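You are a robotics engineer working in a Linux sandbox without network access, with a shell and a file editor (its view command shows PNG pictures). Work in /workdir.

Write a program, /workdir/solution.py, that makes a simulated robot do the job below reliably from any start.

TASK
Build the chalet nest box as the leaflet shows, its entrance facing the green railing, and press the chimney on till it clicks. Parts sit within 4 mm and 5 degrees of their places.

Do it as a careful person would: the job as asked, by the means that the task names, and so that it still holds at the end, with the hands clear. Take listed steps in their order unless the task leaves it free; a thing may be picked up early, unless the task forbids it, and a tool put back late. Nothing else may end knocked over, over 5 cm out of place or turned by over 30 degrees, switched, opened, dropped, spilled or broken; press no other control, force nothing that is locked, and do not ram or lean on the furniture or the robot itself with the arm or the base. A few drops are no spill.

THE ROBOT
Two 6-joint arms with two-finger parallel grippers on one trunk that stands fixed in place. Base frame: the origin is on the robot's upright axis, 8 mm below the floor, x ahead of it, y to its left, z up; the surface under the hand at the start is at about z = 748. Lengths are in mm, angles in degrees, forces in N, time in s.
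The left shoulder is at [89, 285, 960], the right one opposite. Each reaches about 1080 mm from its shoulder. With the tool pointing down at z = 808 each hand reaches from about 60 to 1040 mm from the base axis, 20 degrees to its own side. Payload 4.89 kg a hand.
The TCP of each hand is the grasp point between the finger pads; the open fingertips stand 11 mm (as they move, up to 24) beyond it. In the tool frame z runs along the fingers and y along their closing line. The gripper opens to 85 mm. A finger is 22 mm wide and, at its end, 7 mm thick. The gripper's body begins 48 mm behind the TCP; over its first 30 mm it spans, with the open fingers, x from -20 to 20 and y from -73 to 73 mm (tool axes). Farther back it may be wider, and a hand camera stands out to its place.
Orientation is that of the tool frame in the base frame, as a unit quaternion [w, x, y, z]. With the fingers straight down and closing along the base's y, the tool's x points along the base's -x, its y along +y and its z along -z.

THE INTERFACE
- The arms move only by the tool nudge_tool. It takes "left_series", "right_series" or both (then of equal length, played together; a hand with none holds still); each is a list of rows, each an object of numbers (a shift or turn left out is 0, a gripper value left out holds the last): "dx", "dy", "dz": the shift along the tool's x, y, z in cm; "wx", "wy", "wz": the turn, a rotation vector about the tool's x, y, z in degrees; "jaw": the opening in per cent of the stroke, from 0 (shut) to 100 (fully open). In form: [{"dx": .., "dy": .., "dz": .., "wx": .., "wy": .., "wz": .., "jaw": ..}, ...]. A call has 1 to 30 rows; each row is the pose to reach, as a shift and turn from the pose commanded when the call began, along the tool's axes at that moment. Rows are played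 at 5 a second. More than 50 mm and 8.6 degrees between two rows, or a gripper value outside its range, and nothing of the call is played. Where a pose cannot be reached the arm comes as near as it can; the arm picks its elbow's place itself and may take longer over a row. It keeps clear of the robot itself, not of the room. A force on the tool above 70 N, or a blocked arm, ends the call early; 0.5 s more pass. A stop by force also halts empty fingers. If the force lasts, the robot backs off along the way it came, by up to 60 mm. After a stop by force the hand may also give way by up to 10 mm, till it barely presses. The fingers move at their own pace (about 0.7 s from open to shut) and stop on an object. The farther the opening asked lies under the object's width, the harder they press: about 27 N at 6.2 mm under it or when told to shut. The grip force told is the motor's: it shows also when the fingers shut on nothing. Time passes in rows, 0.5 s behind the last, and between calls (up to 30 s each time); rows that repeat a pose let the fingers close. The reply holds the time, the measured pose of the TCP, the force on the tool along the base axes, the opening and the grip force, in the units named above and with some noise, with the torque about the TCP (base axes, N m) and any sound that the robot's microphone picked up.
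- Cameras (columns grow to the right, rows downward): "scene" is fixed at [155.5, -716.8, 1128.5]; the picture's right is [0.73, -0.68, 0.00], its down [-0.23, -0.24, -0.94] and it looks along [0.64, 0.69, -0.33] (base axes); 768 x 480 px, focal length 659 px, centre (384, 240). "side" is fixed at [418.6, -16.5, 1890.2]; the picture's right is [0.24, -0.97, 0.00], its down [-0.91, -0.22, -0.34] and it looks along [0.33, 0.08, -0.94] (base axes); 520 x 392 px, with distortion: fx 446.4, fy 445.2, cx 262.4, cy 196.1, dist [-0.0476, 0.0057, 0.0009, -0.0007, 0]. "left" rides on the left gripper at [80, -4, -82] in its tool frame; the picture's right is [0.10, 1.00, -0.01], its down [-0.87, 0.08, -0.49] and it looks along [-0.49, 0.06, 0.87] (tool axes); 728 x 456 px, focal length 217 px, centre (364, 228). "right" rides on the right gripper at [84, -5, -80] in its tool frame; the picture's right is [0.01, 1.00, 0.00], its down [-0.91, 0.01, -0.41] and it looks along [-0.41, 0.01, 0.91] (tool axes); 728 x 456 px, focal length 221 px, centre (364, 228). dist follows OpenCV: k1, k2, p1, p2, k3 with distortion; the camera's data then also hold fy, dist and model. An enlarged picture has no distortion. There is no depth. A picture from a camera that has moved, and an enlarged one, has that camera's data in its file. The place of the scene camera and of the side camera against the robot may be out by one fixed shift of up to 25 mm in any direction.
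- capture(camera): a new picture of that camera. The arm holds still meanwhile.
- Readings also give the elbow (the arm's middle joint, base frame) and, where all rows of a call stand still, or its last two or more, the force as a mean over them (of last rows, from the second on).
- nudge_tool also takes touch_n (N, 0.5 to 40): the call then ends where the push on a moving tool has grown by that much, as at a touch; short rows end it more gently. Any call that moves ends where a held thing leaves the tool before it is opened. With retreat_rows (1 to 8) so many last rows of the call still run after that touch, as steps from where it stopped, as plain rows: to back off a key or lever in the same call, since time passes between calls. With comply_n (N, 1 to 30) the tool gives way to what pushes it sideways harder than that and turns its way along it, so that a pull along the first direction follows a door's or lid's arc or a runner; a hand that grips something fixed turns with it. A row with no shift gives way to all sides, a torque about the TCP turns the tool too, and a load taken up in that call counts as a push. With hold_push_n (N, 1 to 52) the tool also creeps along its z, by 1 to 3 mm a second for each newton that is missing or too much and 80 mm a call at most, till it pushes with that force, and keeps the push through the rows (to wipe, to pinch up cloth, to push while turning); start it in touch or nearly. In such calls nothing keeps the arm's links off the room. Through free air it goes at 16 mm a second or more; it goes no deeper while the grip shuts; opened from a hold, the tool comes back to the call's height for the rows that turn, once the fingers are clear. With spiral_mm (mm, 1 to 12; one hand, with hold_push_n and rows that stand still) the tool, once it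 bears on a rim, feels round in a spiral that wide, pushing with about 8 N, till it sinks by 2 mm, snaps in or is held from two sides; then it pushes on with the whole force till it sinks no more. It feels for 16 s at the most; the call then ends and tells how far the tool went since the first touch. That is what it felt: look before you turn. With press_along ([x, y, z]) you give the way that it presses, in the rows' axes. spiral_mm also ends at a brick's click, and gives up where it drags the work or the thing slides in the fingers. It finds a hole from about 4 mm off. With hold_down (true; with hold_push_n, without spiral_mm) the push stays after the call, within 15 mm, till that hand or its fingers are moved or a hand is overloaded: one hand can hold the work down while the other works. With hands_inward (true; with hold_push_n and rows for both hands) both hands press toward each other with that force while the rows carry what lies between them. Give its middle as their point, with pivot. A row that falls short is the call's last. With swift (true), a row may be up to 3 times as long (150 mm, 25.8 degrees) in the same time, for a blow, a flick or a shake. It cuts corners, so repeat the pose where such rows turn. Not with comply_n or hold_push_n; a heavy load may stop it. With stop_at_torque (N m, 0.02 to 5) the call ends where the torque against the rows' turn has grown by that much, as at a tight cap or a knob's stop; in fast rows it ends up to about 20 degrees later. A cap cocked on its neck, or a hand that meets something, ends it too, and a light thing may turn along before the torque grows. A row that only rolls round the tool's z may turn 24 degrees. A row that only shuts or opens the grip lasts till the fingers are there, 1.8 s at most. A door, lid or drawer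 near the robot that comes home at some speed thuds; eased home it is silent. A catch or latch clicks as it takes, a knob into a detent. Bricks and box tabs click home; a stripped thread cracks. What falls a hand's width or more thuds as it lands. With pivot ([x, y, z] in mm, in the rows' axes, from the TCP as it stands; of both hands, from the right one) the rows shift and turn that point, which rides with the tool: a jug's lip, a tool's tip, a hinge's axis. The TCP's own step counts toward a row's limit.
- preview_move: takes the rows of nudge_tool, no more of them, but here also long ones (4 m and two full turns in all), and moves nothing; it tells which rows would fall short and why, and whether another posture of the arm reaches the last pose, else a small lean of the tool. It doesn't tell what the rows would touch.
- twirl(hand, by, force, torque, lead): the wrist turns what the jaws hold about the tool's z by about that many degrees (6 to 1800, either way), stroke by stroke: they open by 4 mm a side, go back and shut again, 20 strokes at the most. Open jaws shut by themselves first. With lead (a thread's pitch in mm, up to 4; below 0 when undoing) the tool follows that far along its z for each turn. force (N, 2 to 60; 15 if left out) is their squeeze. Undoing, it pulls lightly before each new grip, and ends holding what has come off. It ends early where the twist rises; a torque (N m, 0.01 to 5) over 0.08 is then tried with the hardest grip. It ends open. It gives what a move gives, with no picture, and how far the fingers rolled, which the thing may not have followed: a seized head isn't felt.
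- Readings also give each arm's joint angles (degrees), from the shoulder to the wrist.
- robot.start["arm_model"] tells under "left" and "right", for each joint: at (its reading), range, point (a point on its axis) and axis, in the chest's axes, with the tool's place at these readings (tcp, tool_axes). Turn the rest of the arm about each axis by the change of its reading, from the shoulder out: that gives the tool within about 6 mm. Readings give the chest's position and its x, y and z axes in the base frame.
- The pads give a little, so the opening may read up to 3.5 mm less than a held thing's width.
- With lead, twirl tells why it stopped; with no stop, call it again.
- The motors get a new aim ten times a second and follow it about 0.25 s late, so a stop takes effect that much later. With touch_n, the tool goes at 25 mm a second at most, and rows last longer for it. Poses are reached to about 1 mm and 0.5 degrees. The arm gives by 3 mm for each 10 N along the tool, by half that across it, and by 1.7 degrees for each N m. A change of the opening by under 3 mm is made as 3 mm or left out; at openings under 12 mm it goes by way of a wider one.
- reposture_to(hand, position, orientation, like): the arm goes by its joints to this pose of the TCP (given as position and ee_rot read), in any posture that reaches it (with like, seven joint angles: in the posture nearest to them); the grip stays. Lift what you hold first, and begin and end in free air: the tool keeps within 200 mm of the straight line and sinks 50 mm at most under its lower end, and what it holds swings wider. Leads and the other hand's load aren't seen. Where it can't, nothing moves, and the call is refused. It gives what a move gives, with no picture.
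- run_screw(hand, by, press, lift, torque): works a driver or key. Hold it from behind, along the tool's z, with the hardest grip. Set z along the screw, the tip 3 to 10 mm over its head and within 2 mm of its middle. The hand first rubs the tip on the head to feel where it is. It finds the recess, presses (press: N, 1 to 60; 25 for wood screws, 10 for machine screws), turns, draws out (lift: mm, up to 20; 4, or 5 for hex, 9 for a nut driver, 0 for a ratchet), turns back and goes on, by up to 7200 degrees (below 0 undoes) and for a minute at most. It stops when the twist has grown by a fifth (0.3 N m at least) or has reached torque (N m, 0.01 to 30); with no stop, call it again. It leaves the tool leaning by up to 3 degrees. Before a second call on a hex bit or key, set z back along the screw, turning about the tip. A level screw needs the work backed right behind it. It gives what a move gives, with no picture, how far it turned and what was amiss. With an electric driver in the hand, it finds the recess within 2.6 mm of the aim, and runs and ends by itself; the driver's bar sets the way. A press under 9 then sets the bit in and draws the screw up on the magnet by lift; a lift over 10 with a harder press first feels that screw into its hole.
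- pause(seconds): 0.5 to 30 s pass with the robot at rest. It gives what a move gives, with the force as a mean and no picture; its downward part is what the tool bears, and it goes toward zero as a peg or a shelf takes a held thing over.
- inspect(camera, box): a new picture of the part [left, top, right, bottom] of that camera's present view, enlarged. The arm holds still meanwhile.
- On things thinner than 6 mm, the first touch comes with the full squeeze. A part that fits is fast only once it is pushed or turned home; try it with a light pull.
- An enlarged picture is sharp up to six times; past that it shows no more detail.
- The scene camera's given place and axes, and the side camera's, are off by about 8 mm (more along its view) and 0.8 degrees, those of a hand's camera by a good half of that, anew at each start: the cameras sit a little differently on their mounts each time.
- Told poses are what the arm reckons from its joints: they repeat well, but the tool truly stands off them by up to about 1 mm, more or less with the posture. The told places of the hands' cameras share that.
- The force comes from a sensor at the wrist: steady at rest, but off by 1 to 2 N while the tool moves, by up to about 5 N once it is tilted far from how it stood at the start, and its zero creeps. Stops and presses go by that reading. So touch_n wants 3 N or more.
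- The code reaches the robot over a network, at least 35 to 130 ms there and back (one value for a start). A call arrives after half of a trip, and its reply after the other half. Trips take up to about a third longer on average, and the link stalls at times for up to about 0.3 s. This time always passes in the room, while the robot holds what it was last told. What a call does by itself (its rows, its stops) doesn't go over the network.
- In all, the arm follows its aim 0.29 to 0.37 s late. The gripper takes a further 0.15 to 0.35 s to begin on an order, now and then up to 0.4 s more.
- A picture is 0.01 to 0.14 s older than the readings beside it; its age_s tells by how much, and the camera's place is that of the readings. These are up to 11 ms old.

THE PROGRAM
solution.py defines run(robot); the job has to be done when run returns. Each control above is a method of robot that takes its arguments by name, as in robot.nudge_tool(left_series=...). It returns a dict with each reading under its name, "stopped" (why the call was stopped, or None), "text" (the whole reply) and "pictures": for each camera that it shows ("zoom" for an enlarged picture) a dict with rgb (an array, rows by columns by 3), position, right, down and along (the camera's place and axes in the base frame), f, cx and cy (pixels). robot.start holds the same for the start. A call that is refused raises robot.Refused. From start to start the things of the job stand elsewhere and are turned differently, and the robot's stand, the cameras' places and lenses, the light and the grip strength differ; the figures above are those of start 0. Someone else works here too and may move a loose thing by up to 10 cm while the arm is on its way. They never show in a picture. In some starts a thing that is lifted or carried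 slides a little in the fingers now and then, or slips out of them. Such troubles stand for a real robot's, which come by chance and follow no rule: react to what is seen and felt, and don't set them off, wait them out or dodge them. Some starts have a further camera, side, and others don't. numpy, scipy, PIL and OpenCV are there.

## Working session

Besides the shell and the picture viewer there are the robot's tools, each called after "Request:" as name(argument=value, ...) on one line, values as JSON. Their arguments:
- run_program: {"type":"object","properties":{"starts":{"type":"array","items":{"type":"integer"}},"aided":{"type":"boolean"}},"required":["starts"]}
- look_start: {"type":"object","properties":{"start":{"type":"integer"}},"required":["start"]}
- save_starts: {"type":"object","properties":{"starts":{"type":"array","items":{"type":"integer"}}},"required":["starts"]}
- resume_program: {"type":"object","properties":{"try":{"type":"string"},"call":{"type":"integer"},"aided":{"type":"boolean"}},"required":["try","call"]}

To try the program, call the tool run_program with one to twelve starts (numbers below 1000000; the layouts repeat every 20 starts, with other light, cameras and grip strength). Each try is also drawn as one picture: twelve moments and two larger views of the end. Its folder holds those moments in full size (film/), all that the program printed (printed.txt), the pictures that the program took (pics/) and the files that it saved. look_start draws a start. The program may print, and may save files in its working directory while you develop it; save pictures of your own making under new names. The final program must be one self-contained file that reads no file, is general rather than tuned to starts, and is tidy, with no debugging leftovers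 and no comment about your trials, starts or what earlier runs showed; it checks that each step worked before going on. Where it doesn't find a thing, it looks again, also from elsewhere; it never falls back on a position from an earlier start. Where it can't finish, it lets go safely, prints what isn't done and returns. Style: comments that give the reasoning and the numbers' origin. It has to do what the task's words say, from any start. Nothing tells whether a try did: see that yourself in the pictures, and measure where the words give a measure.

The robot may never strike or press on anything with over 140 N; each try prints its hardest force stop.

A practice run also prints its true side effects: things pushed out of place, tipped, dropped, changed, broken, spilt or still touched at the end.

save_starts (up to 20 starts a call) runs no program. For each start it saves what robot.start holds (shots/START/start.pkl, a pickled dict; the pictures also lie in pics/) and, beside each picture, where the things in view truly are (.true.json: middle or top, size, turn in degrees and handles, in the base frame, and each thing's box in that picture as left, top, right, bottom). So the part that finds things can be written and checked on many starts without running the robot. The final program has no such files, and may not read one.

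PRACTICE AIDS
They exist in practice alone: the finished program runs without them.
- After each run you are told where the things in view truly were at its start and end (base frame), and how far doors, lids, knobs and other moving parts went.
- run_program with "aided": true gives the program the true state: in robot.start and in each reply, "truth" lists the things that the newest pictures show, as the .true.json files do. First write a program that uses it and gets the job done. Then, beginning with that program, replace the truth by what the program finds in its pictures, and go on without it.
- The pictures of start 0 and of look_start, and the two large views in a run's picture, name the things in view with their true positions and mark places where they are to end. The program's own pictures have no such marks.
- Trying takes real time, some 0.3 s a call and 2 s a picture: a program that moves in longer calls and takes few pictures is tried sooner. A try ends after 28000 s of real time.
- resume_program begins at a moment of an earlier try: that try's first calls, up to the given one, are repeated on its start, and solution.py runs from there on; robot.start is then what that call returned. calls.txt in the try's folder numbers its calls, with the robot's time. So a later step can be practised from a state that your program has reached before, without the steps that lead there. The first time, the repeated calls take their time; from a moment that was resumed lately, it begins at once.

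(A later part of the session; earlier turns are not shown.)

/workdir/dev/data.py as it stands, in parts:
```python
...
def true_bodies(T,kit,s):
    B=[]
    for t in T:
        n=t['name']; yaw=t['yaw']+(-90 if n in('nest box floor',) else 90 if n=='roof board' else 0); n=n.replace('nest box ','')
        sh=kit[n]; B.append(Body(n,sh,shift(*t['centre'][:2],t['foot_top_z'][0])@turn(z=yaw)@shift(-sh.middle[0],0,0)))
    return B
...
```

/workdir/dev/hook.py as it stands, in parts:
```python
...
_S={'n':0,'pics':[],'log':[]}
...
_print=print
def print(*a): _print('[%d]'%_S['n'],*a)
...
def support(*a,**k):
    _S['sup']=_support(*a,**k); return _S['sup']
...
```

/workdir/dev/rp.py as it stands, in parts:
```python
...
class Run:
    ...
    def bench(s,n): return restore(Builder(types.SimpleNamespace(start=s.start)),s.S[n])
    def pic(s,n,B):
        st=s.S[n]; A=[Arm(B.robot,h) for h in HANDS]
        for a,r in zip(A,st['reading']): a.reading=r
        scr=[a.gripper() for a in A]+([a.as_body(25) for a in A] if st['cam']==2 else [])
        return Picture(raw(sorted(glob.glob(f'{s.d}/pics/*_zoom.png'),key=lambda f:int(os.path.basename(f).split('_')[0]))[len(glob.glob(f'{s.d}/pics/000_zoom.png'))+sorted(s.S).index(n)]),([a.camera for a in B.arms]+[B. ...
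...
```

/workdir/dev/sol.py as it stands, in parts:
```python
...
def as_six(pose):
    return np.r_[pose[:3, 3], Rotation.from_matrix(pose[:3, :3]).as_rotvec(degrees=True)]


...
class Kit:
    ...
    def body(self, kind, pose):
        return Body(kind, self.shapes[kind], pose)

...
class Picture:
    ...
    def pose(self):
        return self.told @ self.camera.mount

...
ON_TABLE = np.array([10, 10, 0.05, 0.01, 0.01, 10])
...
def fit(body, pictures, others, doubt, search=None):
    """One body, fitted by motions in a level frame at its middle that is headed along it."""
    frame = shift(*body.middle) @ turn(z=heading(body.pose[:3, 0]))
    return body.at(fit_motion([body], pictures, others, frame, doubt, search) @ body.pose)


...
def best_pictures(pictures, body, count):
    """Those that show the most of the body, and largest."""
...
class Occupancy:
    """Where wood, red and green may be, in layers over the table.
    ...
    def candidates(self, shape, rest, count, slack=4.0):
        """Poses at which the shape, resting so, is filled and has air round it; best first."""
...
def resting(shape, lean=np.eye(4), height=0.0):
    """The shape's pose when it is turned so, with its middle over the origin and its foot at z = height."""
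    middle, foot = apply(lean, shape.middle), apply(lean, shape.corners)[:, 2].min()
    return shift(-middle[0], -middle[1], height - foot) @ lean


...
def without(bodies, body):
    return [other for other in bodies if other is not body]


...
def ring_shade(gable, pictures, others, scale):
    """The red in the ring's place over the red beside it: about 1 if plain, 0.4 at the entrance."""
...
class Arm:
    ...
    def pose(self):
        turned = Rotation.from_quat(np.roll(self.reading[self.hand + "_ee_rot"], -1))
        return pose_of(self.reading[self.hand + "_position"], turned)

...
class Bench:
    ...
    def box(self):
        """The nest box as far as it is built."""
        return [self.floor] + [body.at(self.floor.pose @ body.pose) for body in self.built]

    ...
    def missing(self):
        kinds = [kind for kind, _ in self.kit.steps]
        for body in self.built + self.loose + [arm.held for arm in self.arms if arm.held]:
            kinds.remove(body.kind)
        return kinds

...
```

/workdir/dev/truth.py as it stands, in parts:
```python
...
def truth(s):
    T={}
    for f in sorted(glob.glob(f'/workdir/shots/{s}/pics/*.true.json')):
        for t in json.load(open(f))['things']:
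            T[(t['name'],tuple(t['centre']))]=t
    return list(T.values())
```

```bash
cd /workdir && cat src/50_arms.py src/60_plans.py
```

```text
# ======================================================================================
# The arms: what they reach, the room they take up, and how they are moved
# ======================================================================================

STROKE = 85.0
MOST_STRETCH = 808.0    # of 817 mm with a straight elbow: 17 degrees of bend are left
MOST_ROLL = 168.0       # the last joint ends at 175 degrees


def hand_spheres(gap):
    """Spheres (x, y, z, radius) round the fingers, knuckles, body and camera, in the tool frame."""
    inner, tip = gap / 2, fingertip(gap)
    half = [(way * (11.5 - radius), inner + radius, tip - back, radius) for way in (-1, 0, 1)
            for back, radius in ((3, 3.7), (11, 4.2), (20, 5), (30, 6))]
    half += [(0, inner + 16, tip - 52, 18), (0, 55, -70, 19), (0, 20, -68, 19)]
    middle = [(0, 0, -120, 42), (0, 0, -160, 42), (0, 0, -200, 45), (55, -4, -105, 15), (92, -4, -95, 28)]
    return np.vstack([half, np.array(half) * [1, -1, 1, 1], middle])


class Arm:
    """One arm.  Its geometry takes single tool poses as well as arrays of them."""

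    def __init__(self, robot, hand):
        self.robot, self.hand, self.side = robot, hand, SIDE[hand]
        self.camera = Camera()
        model = robot.start["arm_model"][hand]
        self.base = np.add(robot.start["chest position"], model["point"][0])
        self.reading = robot.start
        self.aim = self.pose    # the pose last commanded, from which rows are counted
        self.held = None        # a body whose pose is given in the tool frame

    # The links' lengths and offsets below are those between the joint axes of the arm model.

    def _wrist(self, poses):
        """The wrist's centre from the base, the axis of shoulder and elbow, and the fifth axis."""
        wrist = poses[..., :3, 3] - 242 * poses[..., :3, 2] - self.base
        away = np.maximum(np.hypot(wrist[..., 0], wrist[..., 1]), 135)
        azimuth = np.arctan2(wrist[..., 1], wrist[..., 0]) + self.side * np.arcsin(134 / away)
        across = np.stack([-np.sin(azimuth), np.cos(azimuth), 0 * azimuth], -1)
        return wrist, self.side * across, unit(np.cross(poses[..., :3, 2], across))

    def stretch(self, poses):
        """The distance that upper arm and forearm have to span."""
        wrist, outward, fifth = self._wrist(poses)
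        return np.linalg.norm(wrist - 100 * fifth + 134 * outward, axis=-1)

    def roll(self, poses):
        fifth = self._wrist(poses)[2]
        return np.degrees(np.arctan2(dot(fifth, poses[..., :3, 1]), -dot(fifth, poses[..., :3, 0])))

    def reaches(self, poses):
        return (self.stretch(poses) < MOST_STRETCH) & (np.abs(self.roll(poses)) < MOST_ROLL)

    def posed(self, position, pointing, roll):
        """The tool's pose from where it points and the angle of the last joint."""
        pose = shift(*position) @ turn(*swing(-UP, pointing)) @ turn(y=180)
        return pose @ turn(z=roll - self.roll(pose))

    def spheres(self, poses, gap):
        """Centres (poses x spheres x 3) and radii of spheres round hand, wrist and forearm."""
        hand = hand_spheres(gap)
        wrist, outward, fifth = self._wrist(poses)
        knee = wrist - 100 * fifth
        end = knee + 134 * outward
        span = np.linalg.norm(end, axis=-1, keepdims=True)
        along = np.minimum((span ** 2 + 425 ** 2 - 392 ** 2) / (2 * span), 425)
        elbow = (along * end + np.sqrt(425 ** 2 - along ** 2) * np.cross(end, self.side * outward)) / span
        links = [wrist, knee] + [end + share * (elbow - end) for share in np.linspace(0, 1, 6)]
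        centres = hand[:, :3] @ poses[:, :3, :3].transpose(0, 2, 1) + poses[:, None, :3, 3]
        return (np.concatenate([centres, np.stack(links, 1) + self.base], 1),
                np.r_[hand[:, 3], 68, 68, 68, 55, 55, 55, 60, 75])

    def clearance(self, poses, gap, obstacles, held=None):
        """The least distance from the obstacles at each of the poses."""
        centres, radii = self.spheres(poses, gap)
        if held is not None:
            points = apply(held.pose, held.shape.edge[::2])
            points = points @ poses[:, :3, :3].transpose(0, 2, 1) + poses[:, None, :3, 3]
            centres, radii = np.concatenate([centres, points], 1), np.r_[radii, np.zeros(points.shape[1])]
        radii = np.broadcast_to(radii, centres.shape[:2])
        gaps = np.full(radii.shape, 60.0)
        for body in obstacles:
            close = np.linalg.norm(centres - body.middle, axis=2) < body.shape.radius + radii + gaps
            gaps[close] = np.minimum(gaps[close], body.distance(centres[close]) - radii[close])
        return gaps.min(1)

    def as_body(self, smallest=0.0):
        """Cubes round the arm's spheres where it stands, of those from a radius on."""
        centres, radii = self.spheres(self.pose[None], self.gap)
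        cubes = [block(*np.c_[centre - radius, centre + radius])
                 for centre, radius in zip(centres[0], radii) if radius >= smallest]
        return Body("arm", Shape(cubes, visible=False), np.eye(4))

    def gripper(self):
        return Body("gripper", gripper_shape(self.gap), self.pose, margin=2.5)

    def way(self, start, goal, step=45.0, angle=8.0):
        """Poses along a straight line, on which the last joint never passes its stop."""
        rolls = self.roll(start), self.roll(goal)
        count = int(np.linalg.norm(goal[:3, 3] - start[:3, 3]) / step) + 1
        while True:
            poses = np.array([self.posed(blend[:, 3], blend[:, 2], roll) for blend, roll in
                              zip(np.linspace(start[:3], goal[:3], count + 1), np.linspace(*rolls, count + 1))])
            turns = Rotation.from_matrix(poses[1:, :3, :3] @ poses[:-1, :3, :3].transpose(0, 2, 1))
            excess = np.degrees(turns.magnitude().max()) / angle
            if excess <= 1:
                return poses[1:]
            count = int(count * min(excess, 4)) + 1

    @property
    def pose(self):
        turned = Rotation.from_quat(np.roll(self.reading[self.hand + "_ee_rot"], -1))
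        return pose_of(self.reading[self.hand + "_position"], turned)

    @property
    def gap(self):
        return self.reading[self.hand + "_finger_gap"]

    @property
    def force(self):
        return np.array(self.reading[self.hand + "_force"])

    def play(self, poses, gap=None, **options):
        """Go through the poses, a row each.  Returns why the arm stopped early, or None."""
        for first in range(0, len(poses), 20):    # 20 rows turn by less than 180 degrees
            rows = []
            for pose in poses[first:first + 20]:
                six = as_six(inverse(self.aim) @ pose) / [10, 10, 10, 1, 1, 1]
                rows.append(dict(zip(("dx", "dy", "dz", "wx", "wy", "wz"), six.tolist())))
                if gap is not None:
                    rows[-1]["jaw"] = float(100 * gap / STROKE)
            self.reading = self.robot.nudge_tool(**{self.hand + "_series": rows}, **options)
            stopped = self.reading["stopped"]
            if stopped:    # the commanded pose then lies on the line, as far along as the tool got
                line = unit(pose[:3, 3] - self.aim[:3, 3])
                pose = shift(*line * dot(self.pose[:3, 3] - pose[:3, 3], line)) @ pose
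            # The joints stick by up to 1 mm and half a degree, which is no error of the aim.
            miss = as_six(inverse(pose) @ self.pose)
            lost = np.abs(miss / [3, 3, 3, 1.2, 1.2, 1.2]).max() > 1 and np.linalg.norm(self.force) < 10
            self.aim = pose @ motion(miss * (1 if lost else 0.1))
            if stopped:
                return stopped
        return None

    def go(self, goal, step=45.0, gap=None, **options):
        return self.play(self.way(self.aim, goal, step), gap, **options)

    def grip(self, gap):
        self.play([self.aim], gap)


# ======================================================================================
# Choosing a hold on a part, and a way through the air
# ======================================================================================

HOVER = 75.0    # a part lifted so far clears the tallest loose part, a 60 mm gable
ABOVE = 24.0    # over the mouth of its joint, a part has room even if it has slid in the fingers
JOINT_DEPTH = {"long log": 20, "short log": 20, "entrance gable": 20, "plain gable": 20,
               "ridge beam": 15, "roof board": PEG_LENGTH, "chimney": TENON}

# Where the fingers take a part: y of the held strip, its width, heights of the fingertips over
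# the part's foot, and places along it.  Logs are held deep, so that they cannot rock; gables
# above the entrance; boards by the batten; the chimney by its overhanging cap.
BAR_HOLDS = (0, 14, (15, 27), (0, 20, -20, 38, -38))
HOLDS = {"long log": BAR_HOLDS, "short log": BAR_HOLDS, "ridge beam": (0, 14, (10, 20), BAR_HOLDS[3]),
         "entrance gable": (0, 14, (31,), (0, 15, -15)), "plain gable": (0, 14, (31,), (0, 15, -15)),
         "roof board": (BATTEN_Y, 14, (10,), (0, 15, -15)), "chimney": (0, 32, (20,), (0,))}
SPARE = 12.0    # the fingers open so much wider than the part
PITCHES = (0, 12, -12, 24, -24, 35, -35, 45, -45, 55, -55)
LEANS = (0, 8, -8, 16, -16, 23, -23)

Hold = namedtuple("Hold", "cost tool width")    # the tool's pose in the part's frame
Plan = namedtuple("Plan", "cost arm part hold lean")
NO_WAY = 1000.0


def twists(kind):
    """The turns about its upright after which a part is the same as before."""
    return [turn(z=yaw) for yaw in range(0, 360, {"chimney": 90, "roof board": 360}.get(kind, 180))]


@functools.cache
def holds(kit, kind):
    """All holds on a part, plainest first.  Pitching the hand over it stretches the reach."""
    y, width, heights, places = (np.multiply(size, kit.scale) for size in HOLDS[kind])
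    spheres, found = hand_spheres(width + 10), []
    for yaw, pitch, height, x in itertools.product(range(0, 360, 90 if kind == "chimney" else 180),
                                                   PITCHES, heights, places):
        # The pads' middle, 10 mm behind their 22 mm wide ends, lies so far over their lowest corner.
        rise = 10 * np.cos(np.radians(pitch)) + 11 * np.sin(np.radians(abs(pitch)))
        tool = shift(x, y, height + rise) @ turn(z=yaw) @ turn(y=180 + pitch) @ shift(z=10 - fingertip(width))
        if (kit.shapes[kind].distance(apply(tool, spheres[:, :3])) > spheres[:, 3]).all():
            cost = abs(pitch) * (1 + abs(pitch) / 60) + 0.7 * abs(x) + 2 * (height - heights[0])
            found.append(Hold(cost, tool, width))
    return sorted(found, key=lambda hold: hold.cost)


def taking(part, hold, lean):
    """The tool's pose and opening.  Leaning fingers tip the part on its foot's edge as they shut."""
    edge = hold.tool[1, 3] - np.sign(lean) * hold.width / 2
    tool = part.pose @ shift(y=edge) @ turn(x=lean) @ shift(y=-edge) @ hold.tool
    return tool, hold.width + SPARE + 1.3 * abs(lean)


def access_cost(arm, tool, way, gap, obstacles):
    """What speaks against coming to this pose in a straight line from tool + way."""
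    poses = np.array([shift(*way * share) @ tool for share in (0, 0.15, 0.35, 0.65, 1)])
    if not arm.reaches(poses).all():
        return np.inf
    room = arm.clearance(poses, gap, obstacles).min()
    if room < 1:
        return np.inf
    return (0.6 * max(arm.stretch(poses).max() - 775, 0) + 4 * max(7 - room, 0)
            + 0.6 * max(np.abs(arm.roll(poses)).max() - 130, 0) + 0.02 * abs(arm.roll(tool))
            + 0.03 * abs(tool[1, 3] - arm.base[1]))


def placing_cost(arm, kind, goal, hold, obstacles):
    """What speaks against setting a part so held at the goal, and the goal's easiest twist."""
    way = goal[:3, 2] * (JOINT_DEPTH[kind] + ABOVE)
    return min(((access_cost(arm, goal @ twist @ hold.tool, way, hold.width + SPARE, obstacles), twist)
                for twist in twists(kind)), key=lambda option: option[0])


def plan_transfer(arms, kit, part, goal, obstacles):
    """The easiest way to bring the part to the goal in a single hold."""
    best = Plan(NO_WAY, None, part, None, 0)
    for hold, arm in itertools.product(holds(kit, part.kind), arms):
        if hold.cost >= best.cost:
            break
        placing = placing_cost(arm, part.kind, goal, hold, obstacles)[0]
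        for lean in (0,) if part.kind in ("roof board", "chimney") else LEANS:
            cost = hold.cost + placing + 4 * abs(lean)
            if cost < best.cost:
                tool, gap = taking(part, hold, lean)
                cost += access_cost(arm, tool, HOVER * UP, gap, obstacles)
                if cost < best.cost:
                    best = Plan(cost, arm, part, hold, lean)
    return best


def route(arm, goal, gap, obstacles):
    """Poses to the goal that keep clear of everything: as low and as direct as can be."""
    ends = np.array([arm.aim, goal])
    needed = min(25, arm.clearance(ends, gap, obstacles, arm.held).min() - 1)
    stretch = max(MOST_STRETCH, arm.stretch(ends).max()) + 2
    detours = sorted(itertools.product(range(0, 361, 40), (0, 30, 90, 200), (0, 30, 90, 200)), key=sum)
    for rise, *drawn_in in detours:
        height = ends[:, 2, 3].min() + rise
        corners = [shift(*unit(arm.base - end[:3, 3])[:2] * draw, max(height - end[2, 3], 0)) @ end
                   for end, draw in zip(ends, drawn_in)]
        legs = [(a, b) for a, b in zip([arm.aim] + corners, corners + [goal]) if not np.allclose(a, b)]
        legs = legs or [(goal, goal)]
        poses = np.vstack([arm.way(a, b) for a, b in legs])
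        if arm.stretch(poses).max() < stretch and arm.clearance(poses, gap, obstacles, arm.held).min() > needed:
            between = np.vstack([arm.way(a, b, 12, 4) for a, b in legs])
            if arm.clearance(between, gap, obstacles, arm.held).min() > needed:
                return poses
    return None
```

```bash
cd /workdir && cat src/70_bench.py src/80_job.py
```

```text
# ======================================================================================
# The bench: what stands where, kept up to date by looking
# ======================================================================================


class Trouble(Exception):
    """A step has not worked."""


# The first views of the left hand as (x, y, yaw, tilt); the right hand's are their mirror image.
# They are taken 330 mm over the table, which is above the leaflet's top, and differ in heading
# and tilt so that the camera's error can be told from the scene.
FIRST_VIEWS = ((600, 300, 180, 0), (780, 300, 90, 15), (560, 290, 120, 22), (790, 200, 175, 5),
               (700, 190, 265, 8), (540, 260, 220, 12))


class Bench:
    def __init__(self, robot):
        self.robot = robot
        self.arms = [Arm(robot, hand) for hand in HANDS]
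        self.scene_camera = Camera()
        self.kit = self.table = self.floor = None
        self.furniture, self.loose = [], []
        self.built = []    # bodies whose poses are given in the floor's frame

    def other(self, arm):
        return self.arms[1 - self.arms.index(arm)]

    def box(self):
        """The nest box as far as it is built."""
        return [self.floor] + [body.at(self.floor.pose @ body.pose) for body in self.built]

    def standing(self):
        """All that may hide a part, other than the box."""
        return self.furniture[:1] + self.loose

    def obstacles(self):
        return self.furniture + self.loose + (self.box() if self.floor else [])

    # ---- moving through the air ----

    def route(self, arm, goal, gap):
        obstacles = self.obstacles() + [self.other(arm).as_body(smallest=5)]
        return route(arm, goal, arm.gap if gap is None else gap, obstacles)

    def travel(self, arm, goal, gap=None):
        poses = self.route(arm, goal, gap)
        if poses is None:
            raise Trouble(f"the {arm.hand} hand finds no free way")
        stopped = arm.play(poses, gap)
        if stopped:
            raise Trouble(stopped)

    def park(self, arm):
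        """High and to its own side, out of the other arm's way and the scene camera's view."""
        spot = np.array([550, self.table[1, 3] + 380 * arm.side, self.table[2, 3] + 420])
        if np.linalg.norm(arm.aim[:3, 3] - spot) > 20:
            self.travel(arm, arm.posed(spot, -UP, 0))

    # ---- taking pictures ----

    def look(self, arm):
        """A hand camera's whole view."""
        rows, columns = self.robot.start["pictures"][arm.hand]["rgb"].shape[:2]
        data = self.robot.inspect(camera=arm.hand, box=[0, 0, columns, rows])["pictures"]["zoom"]
        return Picture(data, arm.camera, [arm.gripper(), self.other(arm).gripper()])

    def watch(self, point, half_width):
        """The scene camera's view of the room round a point, enlarged."""
        whole = Picture(self.robot.start["pictures"]["scene"], self.scene_camera)
        pixel, depth = whole.project(point)
        half = whole.size * np.clip(half_width * whole.focal / depth / whole.size[0], 1 / 12, 1 / 2)
        pixel = np.clip(pixel, half, whole.size - half)
        box = np.r_[pixel - half, pixel + half].round().astype(int).tolist()
        data = self.robot.inspect(camera="scene", box=box)["pictures"]["zoom"]
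        screens = [body for arm in self.arms for body in (arm.gripper(), arm.as_body(smallest=25))]
        return Picture(data, self.scene_camera, screens)

    def glance(self, point, azimuth, slant=25.0, distance=330.0):
        """A picture of the point from that side, or from as near to it as a hand can get."""
        obstacles = self.obstacles()
        for draw_in in range(0, 320, 45):
            for arm in sorted(self.arms, key=lambda one: abs(one.base[1] - point[1]))[:1]:
                eye = point + distance * (turn(z=azimuth) @ turn(y=slant))[:3, 2]
                eye[:2] += draw_in * unit(arm.base - eye)[:2]
                # Past the fingers, the camera's view centres 12 degrees off the tool's axis.
                poses = np.array([shift(*eye) @ turn(*swing(-UP, point - eye)) @ turn(z=yaw) @ turn(y=192)
                                  @ shift(-82, 4, 81) for yaw in range(0, 360, 30)])
                poses = poses[arm.reaches(poses) & (arm.clearance(poses, STROKE, obstacles) > 30)]
                if len(poses):
                    self.park(self.other(arm))
                    self.travel(arm, poses[np.abs(arm.roll(poses)).argmin()], STROKE)
                    return [self.look(arm)]
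        return []

    def look_round(self, point, count=4):
        return [picture for azimuth in np.linspace(45, 405, count, endpoint=False)
                for picture in self.glance(point, azimuth)]

    def look_over_table(self, ys):
        return [picture for y in ys for x, azimuth in ((-120, 180), (150, 0))
                for picture in self.glance(apply(self.table, [x, y, 0]), azimuth + 60 * np.sign(x * y), 12, 390)]

    # ---- finding things ----

    def survey(self):
        """Calibrate the cameras and find the table, the floor and the parts."""
        pictures = []
        for x, y, yaw, tilt in FIRST_VIEWS:
            for arm in self.arms:
                arm.go(shift(x, 25 + y * arm.side, TOLD_LEVEL + 330) @ turn(z=yaw * arm.side) @ turn(x=180)
                       @ turn(y=tilt), gap=STROKE)
                pictures.append(self.look(arm))
        for arm in self.arms:
            arm.camera.grey = table_hue([picture for picture in pictures if picture.camera is arm.camera])
        calibrate(pictures)
        self.table = find_table(pictures, table_level(pictures))
        self.furniture = find_furniture(pictures, self.table)
        pictures += self.look_over_table((-380, 420))

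        occupancy = Occupancy(pictures, self.table, self.standing())
        score, floor, kit = find_floor(pictures, occupancy)
        if score < 0.2:
            raise Trouble("the floor is not to be seen")
        (floor,), kit = adjust(pictures, [floor], kit, (4, 2.5))
        parts = find_parts(pictures, occupancy, kit, [kind for kind, _ in kit.steps],
                           [floor] + self.standing(), [np.eye(4)])
        (self.floor, *self.loose), self.kit = adjust(pictures, [floor] + parts, kit, (3, 2, 2))
        self.table[2, 3] = self.floor.pose[2, 3]
        self.set_up_scene_camera()

    def set_up_scene_camera(self):
        """Its place is told to some 40 mm only; the parts just found tell it better."""
        for arm in self.arms:
            self.park(arm)
        picture = self.watch(self.floor.middle, 330)
        bare = apply(self.floor.pose, lattice(range(-350, 350, 15), range(-350, 350, 15), [0]))
        bare = bare[picture.shows(bare, self.standing() + self.box())]
        self.scene_camera.grey = np.median(hue_of(picture.sample(picture.project(bare)[0][None])[0]), 0)
        self.anchor(picture, self.box() + self.loose, [], [30, 30, 20, 1.5, 1.5, 1], (60, 60, 0, 0, 0, 0))
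        self.anchor(picture, self.box() + self.loose, [], [30, 30, 20, 1.5, 1.5, 1], (4, 4, 40, 0, 0, 2))

    def anchor(self, picture, bodies, others, doubt, search):
        """Shift the picture's camera so that the bodies show where they are known to be."""
        frame = shift(*bodies[0].middle - picture.eye) @ picture.pose
        moved = fit_motion(bodies, [picture], others, frame, doubt, search)
        picture.camera.mount = inverse(picture.told) @ inverse(moved) @ picture.pose

    def missing(self):
        kinds = [kind for kind, _ in self.kit.steps]
        for body in self.built + self.loose + [arm.held for arm in self.arms if arm.held]:
            kinds.remove(body.kind)
        return kinds

    def follow_parts(self, pictures):
        """Refit the loose parts that these pictures show well; forget and return those that are gone."""
        gone = []
        for part in list(self.loose):
            others = without(self.standing(), part) + self.box()
            views = [picture for picture in best_pictures(pictures, part, 4)
                     if np.linalg.norm(picture.eye - part.middle) < 500]
            if colour_support(part, views, others)[1] < 0.25 * len(part.shape.skin):
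                continue
            moved = fit(part, views, others, ON_TABLE / 5, (3, 3, 0, 0, 0, 2))
            if support(moved, views, others) > SURE:
                part.pose = moved.pose
            else:
                self.loose.remove(part)
                gone.append(part)
        return gone

    def take_stock(self, pictures):
        self.follow_parts(pictures)
        if self.missing():
            occupancy = Occupancy(pictures, self.table, self.furniture[:1] + self.box())
            self.loose += find_parts(pictures, occupancy, self.kit, self.missing(),
                                     self.standing() + self.box(), [np.eye(4)])


# ======================================================================================
# Building
# ======================================================================================


class Builder(Bench):
    def steps_left(self):
        return [(kind, place) for kind, place in self.kit.steps
                if not any(body.pose is place for body in self.built)]

    def plan(self, part, goal, obstacles=None):
        obstacles = without(self.obstacles(), part) if obstacles is None else obstacles
        return plan_transfer(self.arms, self.kit, part, goal, obstacles)

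    def choose(self, kind):
        """The plan for the next place, such that the like parts left over suit the later places."""
        parts = [part for part in self.loose if part.kind == kind]
        if not parts:
            self.take_stock(self.look_over_table((-400, -130, 130, 420)))
            raise Trouble(f"no {kind} was in sight")
        goal, *later = [self.floor.pose @ place for one, place in self.steps_left() if one == kind]
        plans = [self.plan(part, goal) for part in parts]
        costs = [[plan.cost for plan in plans]]
        costs += [[self.plan(part, one, self.furniture).cost for part in parts] for one in later[:len(parts) - 1]]
        return plans[linear_sum_assignment(costs)[1][0]]

    def pick(self, plan):
        """Take the part up, after a last look from just above it."""
        arm, part = plan.arm, plan.part
        self.park(self.other(arm))
        tool, gap = taking(part, plan.hold, plan.lean)
        self.travel(arm, shift(z=HOVER) @ tool, gap)
        pictures, others = [self.look(arm)], without(self.standing(), part) + self.box()
        seen = fit(part, pictures, others, [1.5, 1.5, 0.3, 0.01, 0.01, 0.7], (3, 3, 0, 0, 0, 0))
        if support(seen, pictures, others) < SURE:
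            self.take_stock(self.look_round(part.middle))
            raise Trouble(f"the {part.kind} was not where it had been")
        part.pose = seen.pose
        tool, gap = taking(part, plan.hold, plan.lean)
        arm.go(shift(z=45) @ tool)
        if arm.go(tool, step=5, touch_n=6):
            arm.go(shift(z=HOVER) @ tool)
            self.take_stock(self.look_round(part.middle))
            raise Trouble(f"the fingers met something on the way down to the {part.kind}")
        arm.grip(0)
        if abs(arm.gap - plan.hold.width) > 4:
            arm.grip(gap)
            arm.go(shift(z=HOVER) @ tool)
            self.take_stock(self.look_round(part.middle))
            raise Trouble(f"the fingers missed the {part.kind}")
        # The pads square the part; what the arm missed its aim by remains in the other directions.
        miss = as_six(inverse(arm.pose) @ tool) * [1, 0, 1, 0, 1, 0]
        self.loose.remove(part)
        arm.held = part.at(motion(miss) @ inverse(plan.hold.tool))
        self.carry(arm, shift(z=HOVER) @ tool, step=25)

    def carry(self, arm, goal, step=10):
        stopped = arm.go(goal, step)
        if stopped:
            raise Trouble(stopped)

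    def measure(self, arm, slid):
        """Find the box, and the part in the fingers, in the same pictures: camera errors cancel."""
        part = arm.held.at(arm.pose @ arm.held.pose)
        close, side = self.look(arm), self.watch((part.middle + self.floor.middle) / 2, 210)
        others = self.standing() + [Body(part.kind, part.shape, part.pose, margin=2)]
        moved = fit_motion(self.box(), [close], others, self.floor.pose, [2, 2, 0.3, 0.01, 0.01, 0.7], (3, 3, 0, 0, 0, 0))
        self.floor.pose = moved @ self.floor.pose
        self.anchor(side, self.box(), others, [2, 2, 2, 0.1, 0.1, 0.1], (3, 3, 0, 0, 0, 0))
        # Between the pads a part can only slide in their plane and turn about the closing line.
        others = self.standing() + self.box()
        moved = fit_motion([part], [close, side], others, arm.pose @ shift(z=12), [5, 0.5, 5, 0.3, 4, 0.3],
                           (slid, 0, slid, 0, slid, 0))
        part = part.at(moved @ part.pose)
        arm.held.pose = inverse(arm.pose) @ part.pose
        return support(part, [close, side], others)

    def over(self, arm, place, height, aside=(0, 0)):
        """The tool's pose that holds the part so high over its place."""
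        return self.floor.pose @ place @ shift(*aside, height) @ inverse(arm.held.pose)

    def height_over(self, arm, place):
        return (inverse(self.floor.pose @ place) @ arm.pose @ arm.held.pose)[2, 3]

    def seat(self, plan, place):
        """Lower the held part into its joint; where it lands on the rim, lift it and aim anew."""
        arm, kind = plan.arm, plan.part.kind
        place = place @ placing_cost(arm, kind, self.floor.pose @ place, plan.hold, self.obstacles())[1]
        depth = JOINT_DEPTH[kind] * self.kit.scale
        self.travel(arm, self.over(arm, place, depth + ABOVE))
        self.measure(arm, 10)
        for aside in ((0, 0), (0, 0), (1.2, 1.2), (-1.2, -1.2), (1.2, -1.2), (-1.2, 1.2)):
            self.carry(arm, self.over(arm, place, depth + 7))
            self.measure(arm, 4)
            self.carry(arm, self.over(arm, place, depth + 2.5, aside))
            arm.go(self.over(arm, place, -4, aside), step=3, touch_n=10)
            if self.height_over(arm, place) < (7 if kind == "chimney" else 2.5):
                return
        raise Trouble(f"the {kind} does not go into its place")

    def let_go(self, arm, way):
        part, arm.held = arm.held.at(arm.pose @ arm.held.pose), None
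        arm.grip(arm.gap + SPARE)
        arm.go(shift(*way) @ arm.aim, step=15)
        return part

    def confirm(self, arm, kind, place):
        """Whether the part sits at its place, now that the fingers are off it."""
        part = self.kit.body(kind, self.floor.pose @ place)
        pictures = [self.look(arm), self.watch((part.middle + self.floor.middle) / 2, 210)]
        others = self.standing() + self.box()
        seen = fit(part, pictures, others, [3, 3, 3, 2, 2, 2], (3, 3, 6, 0, 0, 0))
        return support(seen, pictures, others), as_six(inverse(part.pose) @ seen.pose)

    def bring_nearer(self, part, goal):
        """Stand the part on a free spot from which a hand can take it to the goal."""
        obstacles = without(self.obstacles(), part)
        spots = apply(self.table, lattice(range(-300, 101, 50), range(-450, 451, 50), [0]))
        for spot in sorted(spots, key=lambda one: np.linalg.norm(one[:2] - [520, 0])):
            options = []
            for yaw in range(0, 360 // len(twists(part.kind)), 45):
                there = part.at(shift(*spot) @ turn(z=yaw))
                outline = apply(there.pose, part.shape.edge)
                if (np.abs(apply(inverse(self.table), outline)[:, :2]) < TABLE_HALF - 20).all() and all(
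                        body.distance(outline).min() > 25 for body in obstacles if body.kind != "table"):
                    first = self.plan(part, there.pose)
                    if first.arm:
                        options.append((first.cost + self.plan(there, goal, obstacles).cost, first, there))
            cost, plan, there = min(options, key=lambda option: option[0], default=(NO_WAY, None, None))
            if cost < NO_WAY:
                self.pick(plan)
                arm = plan.arm
                pose = there.pose @ placing_cost(arm, part.kind, there.pose, plan.hold, obstacles)[1]
                self.travel(arm, shift(z=JOINT_DEPTH[part.kind] + ABOVE) @ pose @ inverse(arm.held.pose))
                arm.go(shift(z=-5) @ pose @ inverse(arm.held.pose), step=5, touch_n=8)
                self.let_go(arm, HOVER * UP)
                self.loose.append(there)
                return
        raise Trouble(f"no hand can take the {part.kind} to its place")

    def press_chimney(self, arm, place):
        top = self.floor.pose @ place @ shift(z=self.kit.shapes["chimney"].high[2])
        tool = arm.posed(top[:3, 3] + UP * fingertip(0), -UP, arm.roll(arm.aim))
        self.travel(arm, shift(z=20) @ tool)
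        arm.grip(0)
        arm.go(shift(z=-2) @ tool, step=3, touch_n=5)
        arm.play([arm.aim] * 15, hold_push_n=50)
        print(arm.reading["text"])
        arm.aim = arm.pose
        arm.go(shift(z=40) @ tool)

    def add(self, kind, place):
        plan = self.choose(kind)
        if plan.arm is None:
            self.bring_nearer(plan.part, self.floor.pose @ place)
            return
        self.pick(plan)
        self.seat(plan, place)
        self.let_go(plan.arm, (self.floor.pose @ place)[:3, 2] * (JOINT_DEPTH[kind] + ABOVE))
        self.confirm(plan.arm, kind, place)
        self.built.append(self.kit.body(kind, place))
        if kind == "chimney":
            self.press_chimney(plan.arm, place)

    def build(self):
        self.survey()
        troubles = 0
        while self.steps_left():
            try:
                self.add(*self.steps_left()[0])
            except Trouble as trouble:
                print("trouble:", trouble)
                troubles += 1
                for arm in self.arms:
                    if arm.held and "left the tool" in str(trouble):
                        arm.held = None
                        self.take_stock(self.look_round(np.r_[arm.pose[:2, 3], self.table[2, 3]]))
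                if troubles > 3 or any(arm.held for arm in self.arms):
                    raise
        for arm in self.arms:
            self.park(arm)


def run(robot):
    builder = Builder(robot)
    try:
        builder.build()
    except (Trouble, robot.Refused) as trouble:
        print("not finished:", trouble)
```

```bash
cd /workdir && cat dev/hook.py dev/rp.py dev/data.py dev/truth.py dev/build.sh; ls runs; ls runs/008_start0
```

```text
# ---- dev hooks ----
import time as _t, pickle as _pk, sys as _sys
np.set_printoptions(suppress=True,precision=1,linewidth=200)
_S={'n':0,'pics':[],'log':[]}
def _wrap(cls,name,after=None,before=None):
    f=getattr(cls,name)
    def g(self,*a,**k):
        b=before(self,*a,**k) if before else None
        r=f(self,*a,**k)
        if after: after(self,r,b,*a,**k)
        return r
    setattr(cls,name,g)
def _bl(B): return [(b.kind,b.pose.copy()) for b in B]
def _state(B):
    return dict(n=_S['n'],mount=[c.mount for c in [a.camera for a in B.arms]+[B.scene_camera]],grey=[c.grey for c in [a.camera for a in B.arms]+[B.scene_camera]],scale=B.kit and B.kit.scale,table=B.table,floor=B.floor and B.floor.pose,loose=_bl(B.loose),built=_bl(B.built),leaflet=B.furniture and B.furniture[0].pose,
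      held=[a.held and _bl([a.held])[0] for a in B.arms],aim=[a.aim for a in B.arms],reading=[{k:v for k,v in a.reading.items() if k.startswith(a.hand)} for a in B.arms])
def _pic(B,r,b,*a,**k):
    s=_state(B); s['cam']=([a.camera for a in B.arms]+[B.scene_camera]).index(r.camera); s['by']=_sys._getframe(2).f_code.co_name; _pk.dump(s,open('states.pkl','ab'))
_wrap(Bench,'look',_pic); _wrap(Bench,'watch',_pic)
_print=print
def print(*a): _print('[%d]'%_S['n'],*a)
def _sv(B,r,b):
    print('survey scale %.3f'%B.kit.scale,'table',as_six(B.table)[[0,1,2,5]],'leaflet',as_six(inverse(B.table)@B.furniture[0].pose)[[0,1,5]],'missing',B.missing(),[as_six(c.mount) for c in [a.camera for a in B.arms]+[B.scene_camera]],'cpu %.0f'%_t.process_time())
_wrap(Bench,'survey',_sv)
_wrap(Bench,'take_stock',lambda B,r,b,*a,**k: print('stock: missing',B.missing(),'new',[(p.kind,p.middle,p.pose[2,2].round(1)) for p in B.loose if p not in b],'gone',[(p.kind,p.middle) for p in b if p not in B.loose]),lambda B,*a,**k:list(B.loose))
_wrap(Builder,'pick',lambda B,r,b,p,*a:print('  picked d',as_six(inverse(b)@p.part.pose),'gap',p.arm.gap,'sup %.2f'%_S['sup']),lambda B,p,*a:(print('PICK',p.part.kind,p.part.middle,p.arm.hand,'cost %.0f pitch %.0f lean %d'%(p.cost,np.degrees(np.arcsin(p.hold.tool[2,0])),p.lean),p.hold.tool[:3,3],'t',p.arm.reading['t']),p.part.pose)[1])
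_wrap(Builder,'measure',lambda B,r,b,arm,*a:print('  meas floor',as_six(inverse(b[0])@B.floor.pose)[[0,1,2,5]],'held',as_six(inverse(b[1])@arm.held.pose),'sup %.2f'%r),lambda B,arm,*a:(B.floor.pose,arm.held.pose))
_wrap(Builder,'height_over',lambda B,r,b,arm,place:print('  down',as_six(inverse(B.floor.pose@place)@arm.pose@arm.held.pose),'F',arm.force))
_wrap(Builder,'confirm',lambda B,r,b,*a:print('  confirm %.2f'%r[0],r[1]))
def _pl(A,r,b,*a,**k):
    x=[l for l in A.reading['text'].split('\n') if not l.startswith(('left','right','chest','t:')) and 'as much as was asked' not in l]
    if x: print('  !!',x)
_wrap(Arm,'play',_pl)
_support=support
def support(*a,**k):
    _S['sup']=_support(*a,**k); return _S['sup']
class _R:
    def __init__(s,r): s.r=r; s.start=r.start; s.Refused=r.Refused
    def __getattr__(s,n):
        def f(**k): _S['n']+=1; return getattr(s.r,n)(**k)
        return f
_run=run
def run(robot): _run(_R(robot)); print('END cpu %.0f'%_t.process_time())
from data import *
import pickle,types
np.set_printoptions(suppress=True,precision=1,linewidth=200)
def states(d):
    f=open(d+'/states.pkl','rb'); S={}
    while True:
        try: s=pickle.load(f); S[s['n']]=s
        except EOFError: return S
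def restore(B,s):
    for c,m,g in zip([a.camera for a in B.arms]+[B.scene_camera],s['mount'],s['grey']): c.mount=m; c.grey=g
    for a,aim,r in zip(B.arms,s['aim'],s['reading']): a.aim=aim; a.reading=r
    if s['table'] is not None: B.table=s['table']; B.furniture=find_furniture([],B.table); B.furniture[0].pose=s['leaflet']
    if s['scale']:
        B.kit=Kit(s['scale']); B.floor=B.kit.body('floor',s['floor']); B.loose=[B.kit.body(*b) for b in s['loose']]; B.built=[B.kit.body(*min(B.kit.steps,key=lambda st:np.abs(st[1]-b[1]).sum())) for b in s['built']]
        for a,h in zip(B.arms,s['held']): a.held=h and B.kit.body(*h)
    return B
class Run:
    def __init__(s,d):
        s.d=d if '/' in d else 'runs/'+d.replace('_','_start'); s.S=states(s.d); s.n=int(s.d.split('start')[1].split('_')[0]); s.start=pickle.load(open(f'shots/{s.n%20}/start.pkl','rb'))
    def bench(s,n): return restore(Builder(types.SimpleNamespace(start=s.start)),s.S[n])
    def pic(s,n,B):
        st=s.S[n]; A=[Arm(B.robot,h) for h in HANDS]
        for a,r in zip(A,st['reading']): a.reading=r
        scr=[a.gripper() for a in A]+([a.as_body(25) for a in A] if st['cam']==2 else [])
        return Picture(raw(sorted(glob.glob(f'{s.d}/pics/*_zoom.png'),key=lambda f:int(os.path.basename(f).split('_')[0]))[len(glob.glob(f'{s.d}/pics/000_zoom.png'))+sorted(s.S).index(n)]),([a.camera for a in B.arms]+[B.scene_camera])[st['cam']],scr)
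    def show(s,n,B=None,plain=False):
        B=B or s.bench(n); p=s.pic(n,B)
        if plain: p.screens=[]
        im=draw(p,[] if plain or not B.kit else B.standing()+B.box()+[a.held.at(a.pose@a.held.pose) for a in B.arms if a.held]); cv2.putText(im,f'{s.n}:{n} '+s.S[n]['by'],(3,14),0,.5,(0,255,255)); return im
def sheet(ims,n=2,k=1,f='v/a.jpg'):
    ims=[cv2.resize(i,(int(728*k),int(456*k)),interpolation=cv2.INTER_AREA if k<1 else cv2.INTER_CUBIC) for i in ims]; ims+=[ims[0]*0]*(-len(ims)%n)
    cv2.imwrite(f,np.vstack([np.hstack(ims[i:i+n]) for i in range(0,len(ims),n)]),[1,92])
if __name__=='__main__':
    ims=[]
    for a in sys.argv[1:]:
        if '_' in a: R=Run(a); continue
        n=int(a.rstrip('p')); ims.append(R.show(min(R.S,key=lambda k:abs(k-n)),plain=a[-1]=='p'))
    sheet(ims,*((2,1) if len(ims)<5 else (3,.75)))
def replay(R,n):
    """bench at picture call n whose look/watch give the recorded pictures in turn"""
    B=R.bench(n); q=[k for k in sorted(R.S) if k>=n]
    B.look=lambda *a,**k:R.pic(q.pop(0),B); B.watch=B.look; return B
import sys; sys.path.insert(0,'/workdir/dev')
import json,glob,os
from sol import *
import sol
from truth import truth
def raw(f):
    d=json.load(open(f[:-4]+'.json')); d['rgb']=cv2.imread(f)[...,::-1].copy(); return d
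def make_kit(s): return Kit(s).shapes
def true_bodies(T,kit,s):
    B=[]
    for t in T:
        n=t['name']; yaw=t['yaw']+(-90 if n in('nest box floor',) else 90 if n=='roof board' else 0); n=n.replace('nest box ','')
        sh=kit[n]; B.append(Body(n,sh,shift(*t['centre'][:2],t['foot_top_z'][0])@turn(z=yaw)@shift(-sh.middle[0],0,0)))
    return B
def true_scale(T):
    N={'nest box floor':[190,230],'long log':[180],'short log':[150],'ridge beam':[200]}
    return np.mean([t['size'][i]/v for t in {t['name']:t for t in T}.values() if t['name'] in N for i,v in enumerate(N[t['name']])])
def draw(p,B,k=1,hues=None):
    im=cv2.resize(np.clip(p.rgb[...,::-1],0,255).astype(np.uint8),None,fx=k,fy=k,interpolation=cv2.INTER_CUBIC)
    for b in B:
        i,pts,o,ol=b.shape.contour(apply(inverse(b.pose),p.eye)); pts=apply(b.pose,pts); s=p.shows(pts,[c for c in B if c is not b])
        for uv,l in zip(p.project(pts[s])[0],ol[s]): cv2.circle(im,tuple(((uv+.5)*k*16-8).astype(int).tolist()),12,(255,255,0) if l else (255,0,255),-1,cv2.LINE_AA,4)
    for g in p.screens:
        for pr in g.shape.prisms:
            uv,d=p.project(apply(g.pose,pr.corners))
            if d.min()>5: cv2.polylines(im,[cv2.convexHull((uv*k).astype(np.int32))],True,(0,200,0))
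    return im
RUNS=['runs/004_start19']+sorted(glob.glob('runs/005_start*'))
def load_run(d):
    n=int(d.split('start')[1]); cams={h:Camera() for h in HANDS}; P=[]
    st={}
    for h in HANDS:
        import pickle
        p=Picture(raw(f"{d}/pics/000_{h}.png"),cams[h]); pos=pickle.load(open(f'shots/{n%20}/start.pkl','rb'))[h+'_position']
        if n>19: q=json.load(open(f'{d}/pics/00{5 if h=="left" else 6}_{h}.json'))['position']; q0=json.load(open(f'{d}/pics/00{2 if h=="left" else 3}_{h}.json'))['position']; sg=SIDE[h]; oy=sg*(q[0]-700); ox=sg*(q[1]-q0[1]+oy); pos=p.told[:3,3]+[ox,-oy,1090-q0[2]]
        st[h]=inverse(p.told)@shift(*pos)@turn(y=180)
    g=gripper_shape(85); nz=0
    for f in sorted(glob.glob(d+'/pics/*.png')):
        b=os.path.basename(f)[:-4]; i,c=b.split('_')
        if i=='000' or c=='scene': continue
        z=c=='zoom'
        if z: c=HANDS[nz//5]; nz+=1
        p=Picture(raw(f),cams[c]); p.screens=[Body('hand',g,p.told@st[c],2.5)]; p.hand=c; p.name=b; P.append(p)
    return n,cams,P
def load_cal(d):
    import pickle
    n,cams,P=load_run(d); c=pickle.load(open('dev/cal0.pkl','rb'))[d]
    for h in HANDS: cams[h].mount=c['mount'][h]; cams[h].grey=c['grey'][h]
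    return n,cams,P
import json,glob,numpy as np
def truth(s):
    T={}
    for f in sorted(glob.glob(f'/workdir/shots/{s}/pics/*.true.json')):
        for t in json.load(open(f))['things']:
            T[(t['name'],tuple(t['centre']))]=t
    return list(T.values())
cd /workdir; cat src/*.py > dev/sol.py; cat dev/sol.py dev/hook.py > solution.py
002_start0
003_start0
004_start19
005_start0
005_start1
005_start2
005_start28
005_start29
005_start3
005_start30
005_start31
005_start4
005_start5
005_start6
005_start7
006_start0
007_start1
007_start4
008_start0
008_start1
008_start10
008_start14
008_start2
008_start3
008_start6
008_start8
calls.txt
film
film.png
pics
printed.txt
solution.py
states.pkl
```

```bash
cd /workdir && python - <<'E'
s=open('dev/hook.py').read()
s=s.replace("def print(*a): _print('[%d]'%_S['n'],*a)","def print(*a): _print('[%d]'%_S['n'],*a,file=open('log.txt','a'))")
open('dev/hook.py','w').write(s)
E
cat > dev/t_det.py <<'E'
from rp import *
import time
def survey_pics(R):
    ns=[n for n in sorted(R.S) if not R.S[n]['scale']]
    first=min(n for n in R.S if R.S[n]['scale'])
    B=R.bench(first); return B,[R.pic(n,B) for n in ns]
if __name__=='__main__':
  for a in sys.argv[1:]:
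    R=Run(a); B,P=survey_pics(R); kit=B.kit
    T=true_bodies([t for t in truth(R.n%20) if t['name'].replace('nest box ','') in kit.shapes],kit.shapes,1)
    occ=Occupancy(P,B.table,B.furniture[:1])
    print(a,'missing',B.missing())
    for kind in ('plain gable',):
        sh=kit.shapes[kind]; C=occ.candidates(sh,resting(sh),20)
        for t in T:
            if 'gable' not in t.kind: continue
            t.pose[2,3]=B.table[2,3]
            oth=without(T,t)+B.furniture[:1]
            v=best_pictures(P,t,4); tf=fit(t,v,oth,ON_TABLE,(3,3,0,0,0,2))
            print(' ',t.kind,t.middle,'true sup %.2f %.2f'%(support(tf,v,B.furniture[:1]+B.box()),support(tf,v,oth)),'shade',ring_shade(tf,best_pictures(P,tf,10),oth,kit.scale),'ncand',len(C))
            for i,c in enumerate(C):
                d=as_six(inverse(t.pose)@c)
                if np.abs(d[:2]).max()<40:
                    b=fit(kit.body(kind,c),v,B.furniture[:1]+B.box(),ON_TABLE,(8,4,0,0,0,400/sh.radius)); print('    cand',i,d[[0,1,5]],'->',as_six(inverse(t.pose)@b.pose)[[0,1,5]],'%.2f'%support(b,v,B.furniture[:1]+B.box()))
E
python dev/t_det.py 008_2 007_4 008_0 008_3 2>&1 | tail -50
```

```text
008_2 missing ['entrance gable', 'plain gable']
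  entrance gable [ 680.  -175.   770.9] true sup 0.79 0.79 shade 0.532813 ncand 20
    cand 2 [-31.1  -3.4  -7. ] -> [-31.1   0.8  -0.2] 0.21
    cand 11 [ 1.7 -9.1  2. ] -> [ 0.7 -2.5  4.1] 0.36
  plain gable [653.  -68.  770.9] true sup 0.75 0.75 shade 0.97484565 ncand 20
    cand 16 [-33.3  -3.7  -4. ] -> [-36.6  -0.8   1.6] 0.14
007_4 missing ['entrance gable']
  entrance gable [ 773.  -194.   767.6] true sup 0.72 0.72 shade 0.55579454 ncand 20
    cand 12 [  5.5   7.4 175. ] -> [  2.    0.  179.9] 0.72
  plain gable [ 479.  -268.   767.6] true sup 0.77 0.77 shade 0.9987025 ncand 20
    cand 0 [ 34.   -2.9 180. ] -> [  31.4   -2.  -179.8] 0.25
    cand 1 [-29.5  -1.6  -0. ] -> [-25.6  -2.   -0.3] 0.25
    cand 4 [  0.   -2.2 180. ] -> [  0.2  -2.1 179.9] 0.77
008_0 missing []
  entrance gable [ 826.  -201.   776.9] true sup 0.62 0.62 shade 0.6402394 ncand 20
    cand 9 [ 6.3  8.8 -3. ] -> [-0.7  0.8 -0.7] 0.62
  plain gable [852.  299.  776.9] true sup 0.65 0.65 shade 0.99036264 ncand 20
    cand 3 [ 36.1   2.  173. ] -> [ 43.2  -1.7 177.4] 0.16
    cand 12 [-1.3 -5.2 -1. ] -> [ 1.1 -0.1 -0.1] 0.65
008_3 missing ['chimney']
  entrance gable [697.  -28.  775.8] true sup 0.62 0.62 shade 0.6116234 ncand 20
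    cand 15 [-3.6 -5.7 -3. ] -> [ 0.1 -0.3 -0.2] 0.62
  plain gable [597.  434.  775.8] true sup 0.67 0.67 shade 0.9918588 ncand 20
    cand 6 [  -9.1    6.5 -172. ] -> [   0.3    0.9 -179.5] 0.67
```

```bash
cd /workdir && cat > dev/t_occ.py <<'E'
from t_det import *
R=Run(sys.argv[1]); B,P=survey_pics(R)
occ=Occupancy(P,B.table,B.furniture[:1])
ims=[np.ascontiguousarray((np.clip(l[100:520,200:800][::-1,::-1],0,1)*255).astype(np.uint8)[...,[0,2,1]]) for l in occ.cells]
for i in ims: i[...,1]=np.maximum(i[...,1],i[...,0]); i[...,2]=np.maximum(i[...,2],i[...,0])
cv2.imwrite('v/a.jpg',np.vstack([np.hstack([ims[0],ims[2]]),np.hstack([ims[3],ims[4]])]))
E
python dev/t_occ.py 008_2
```

```text
(no output)
```

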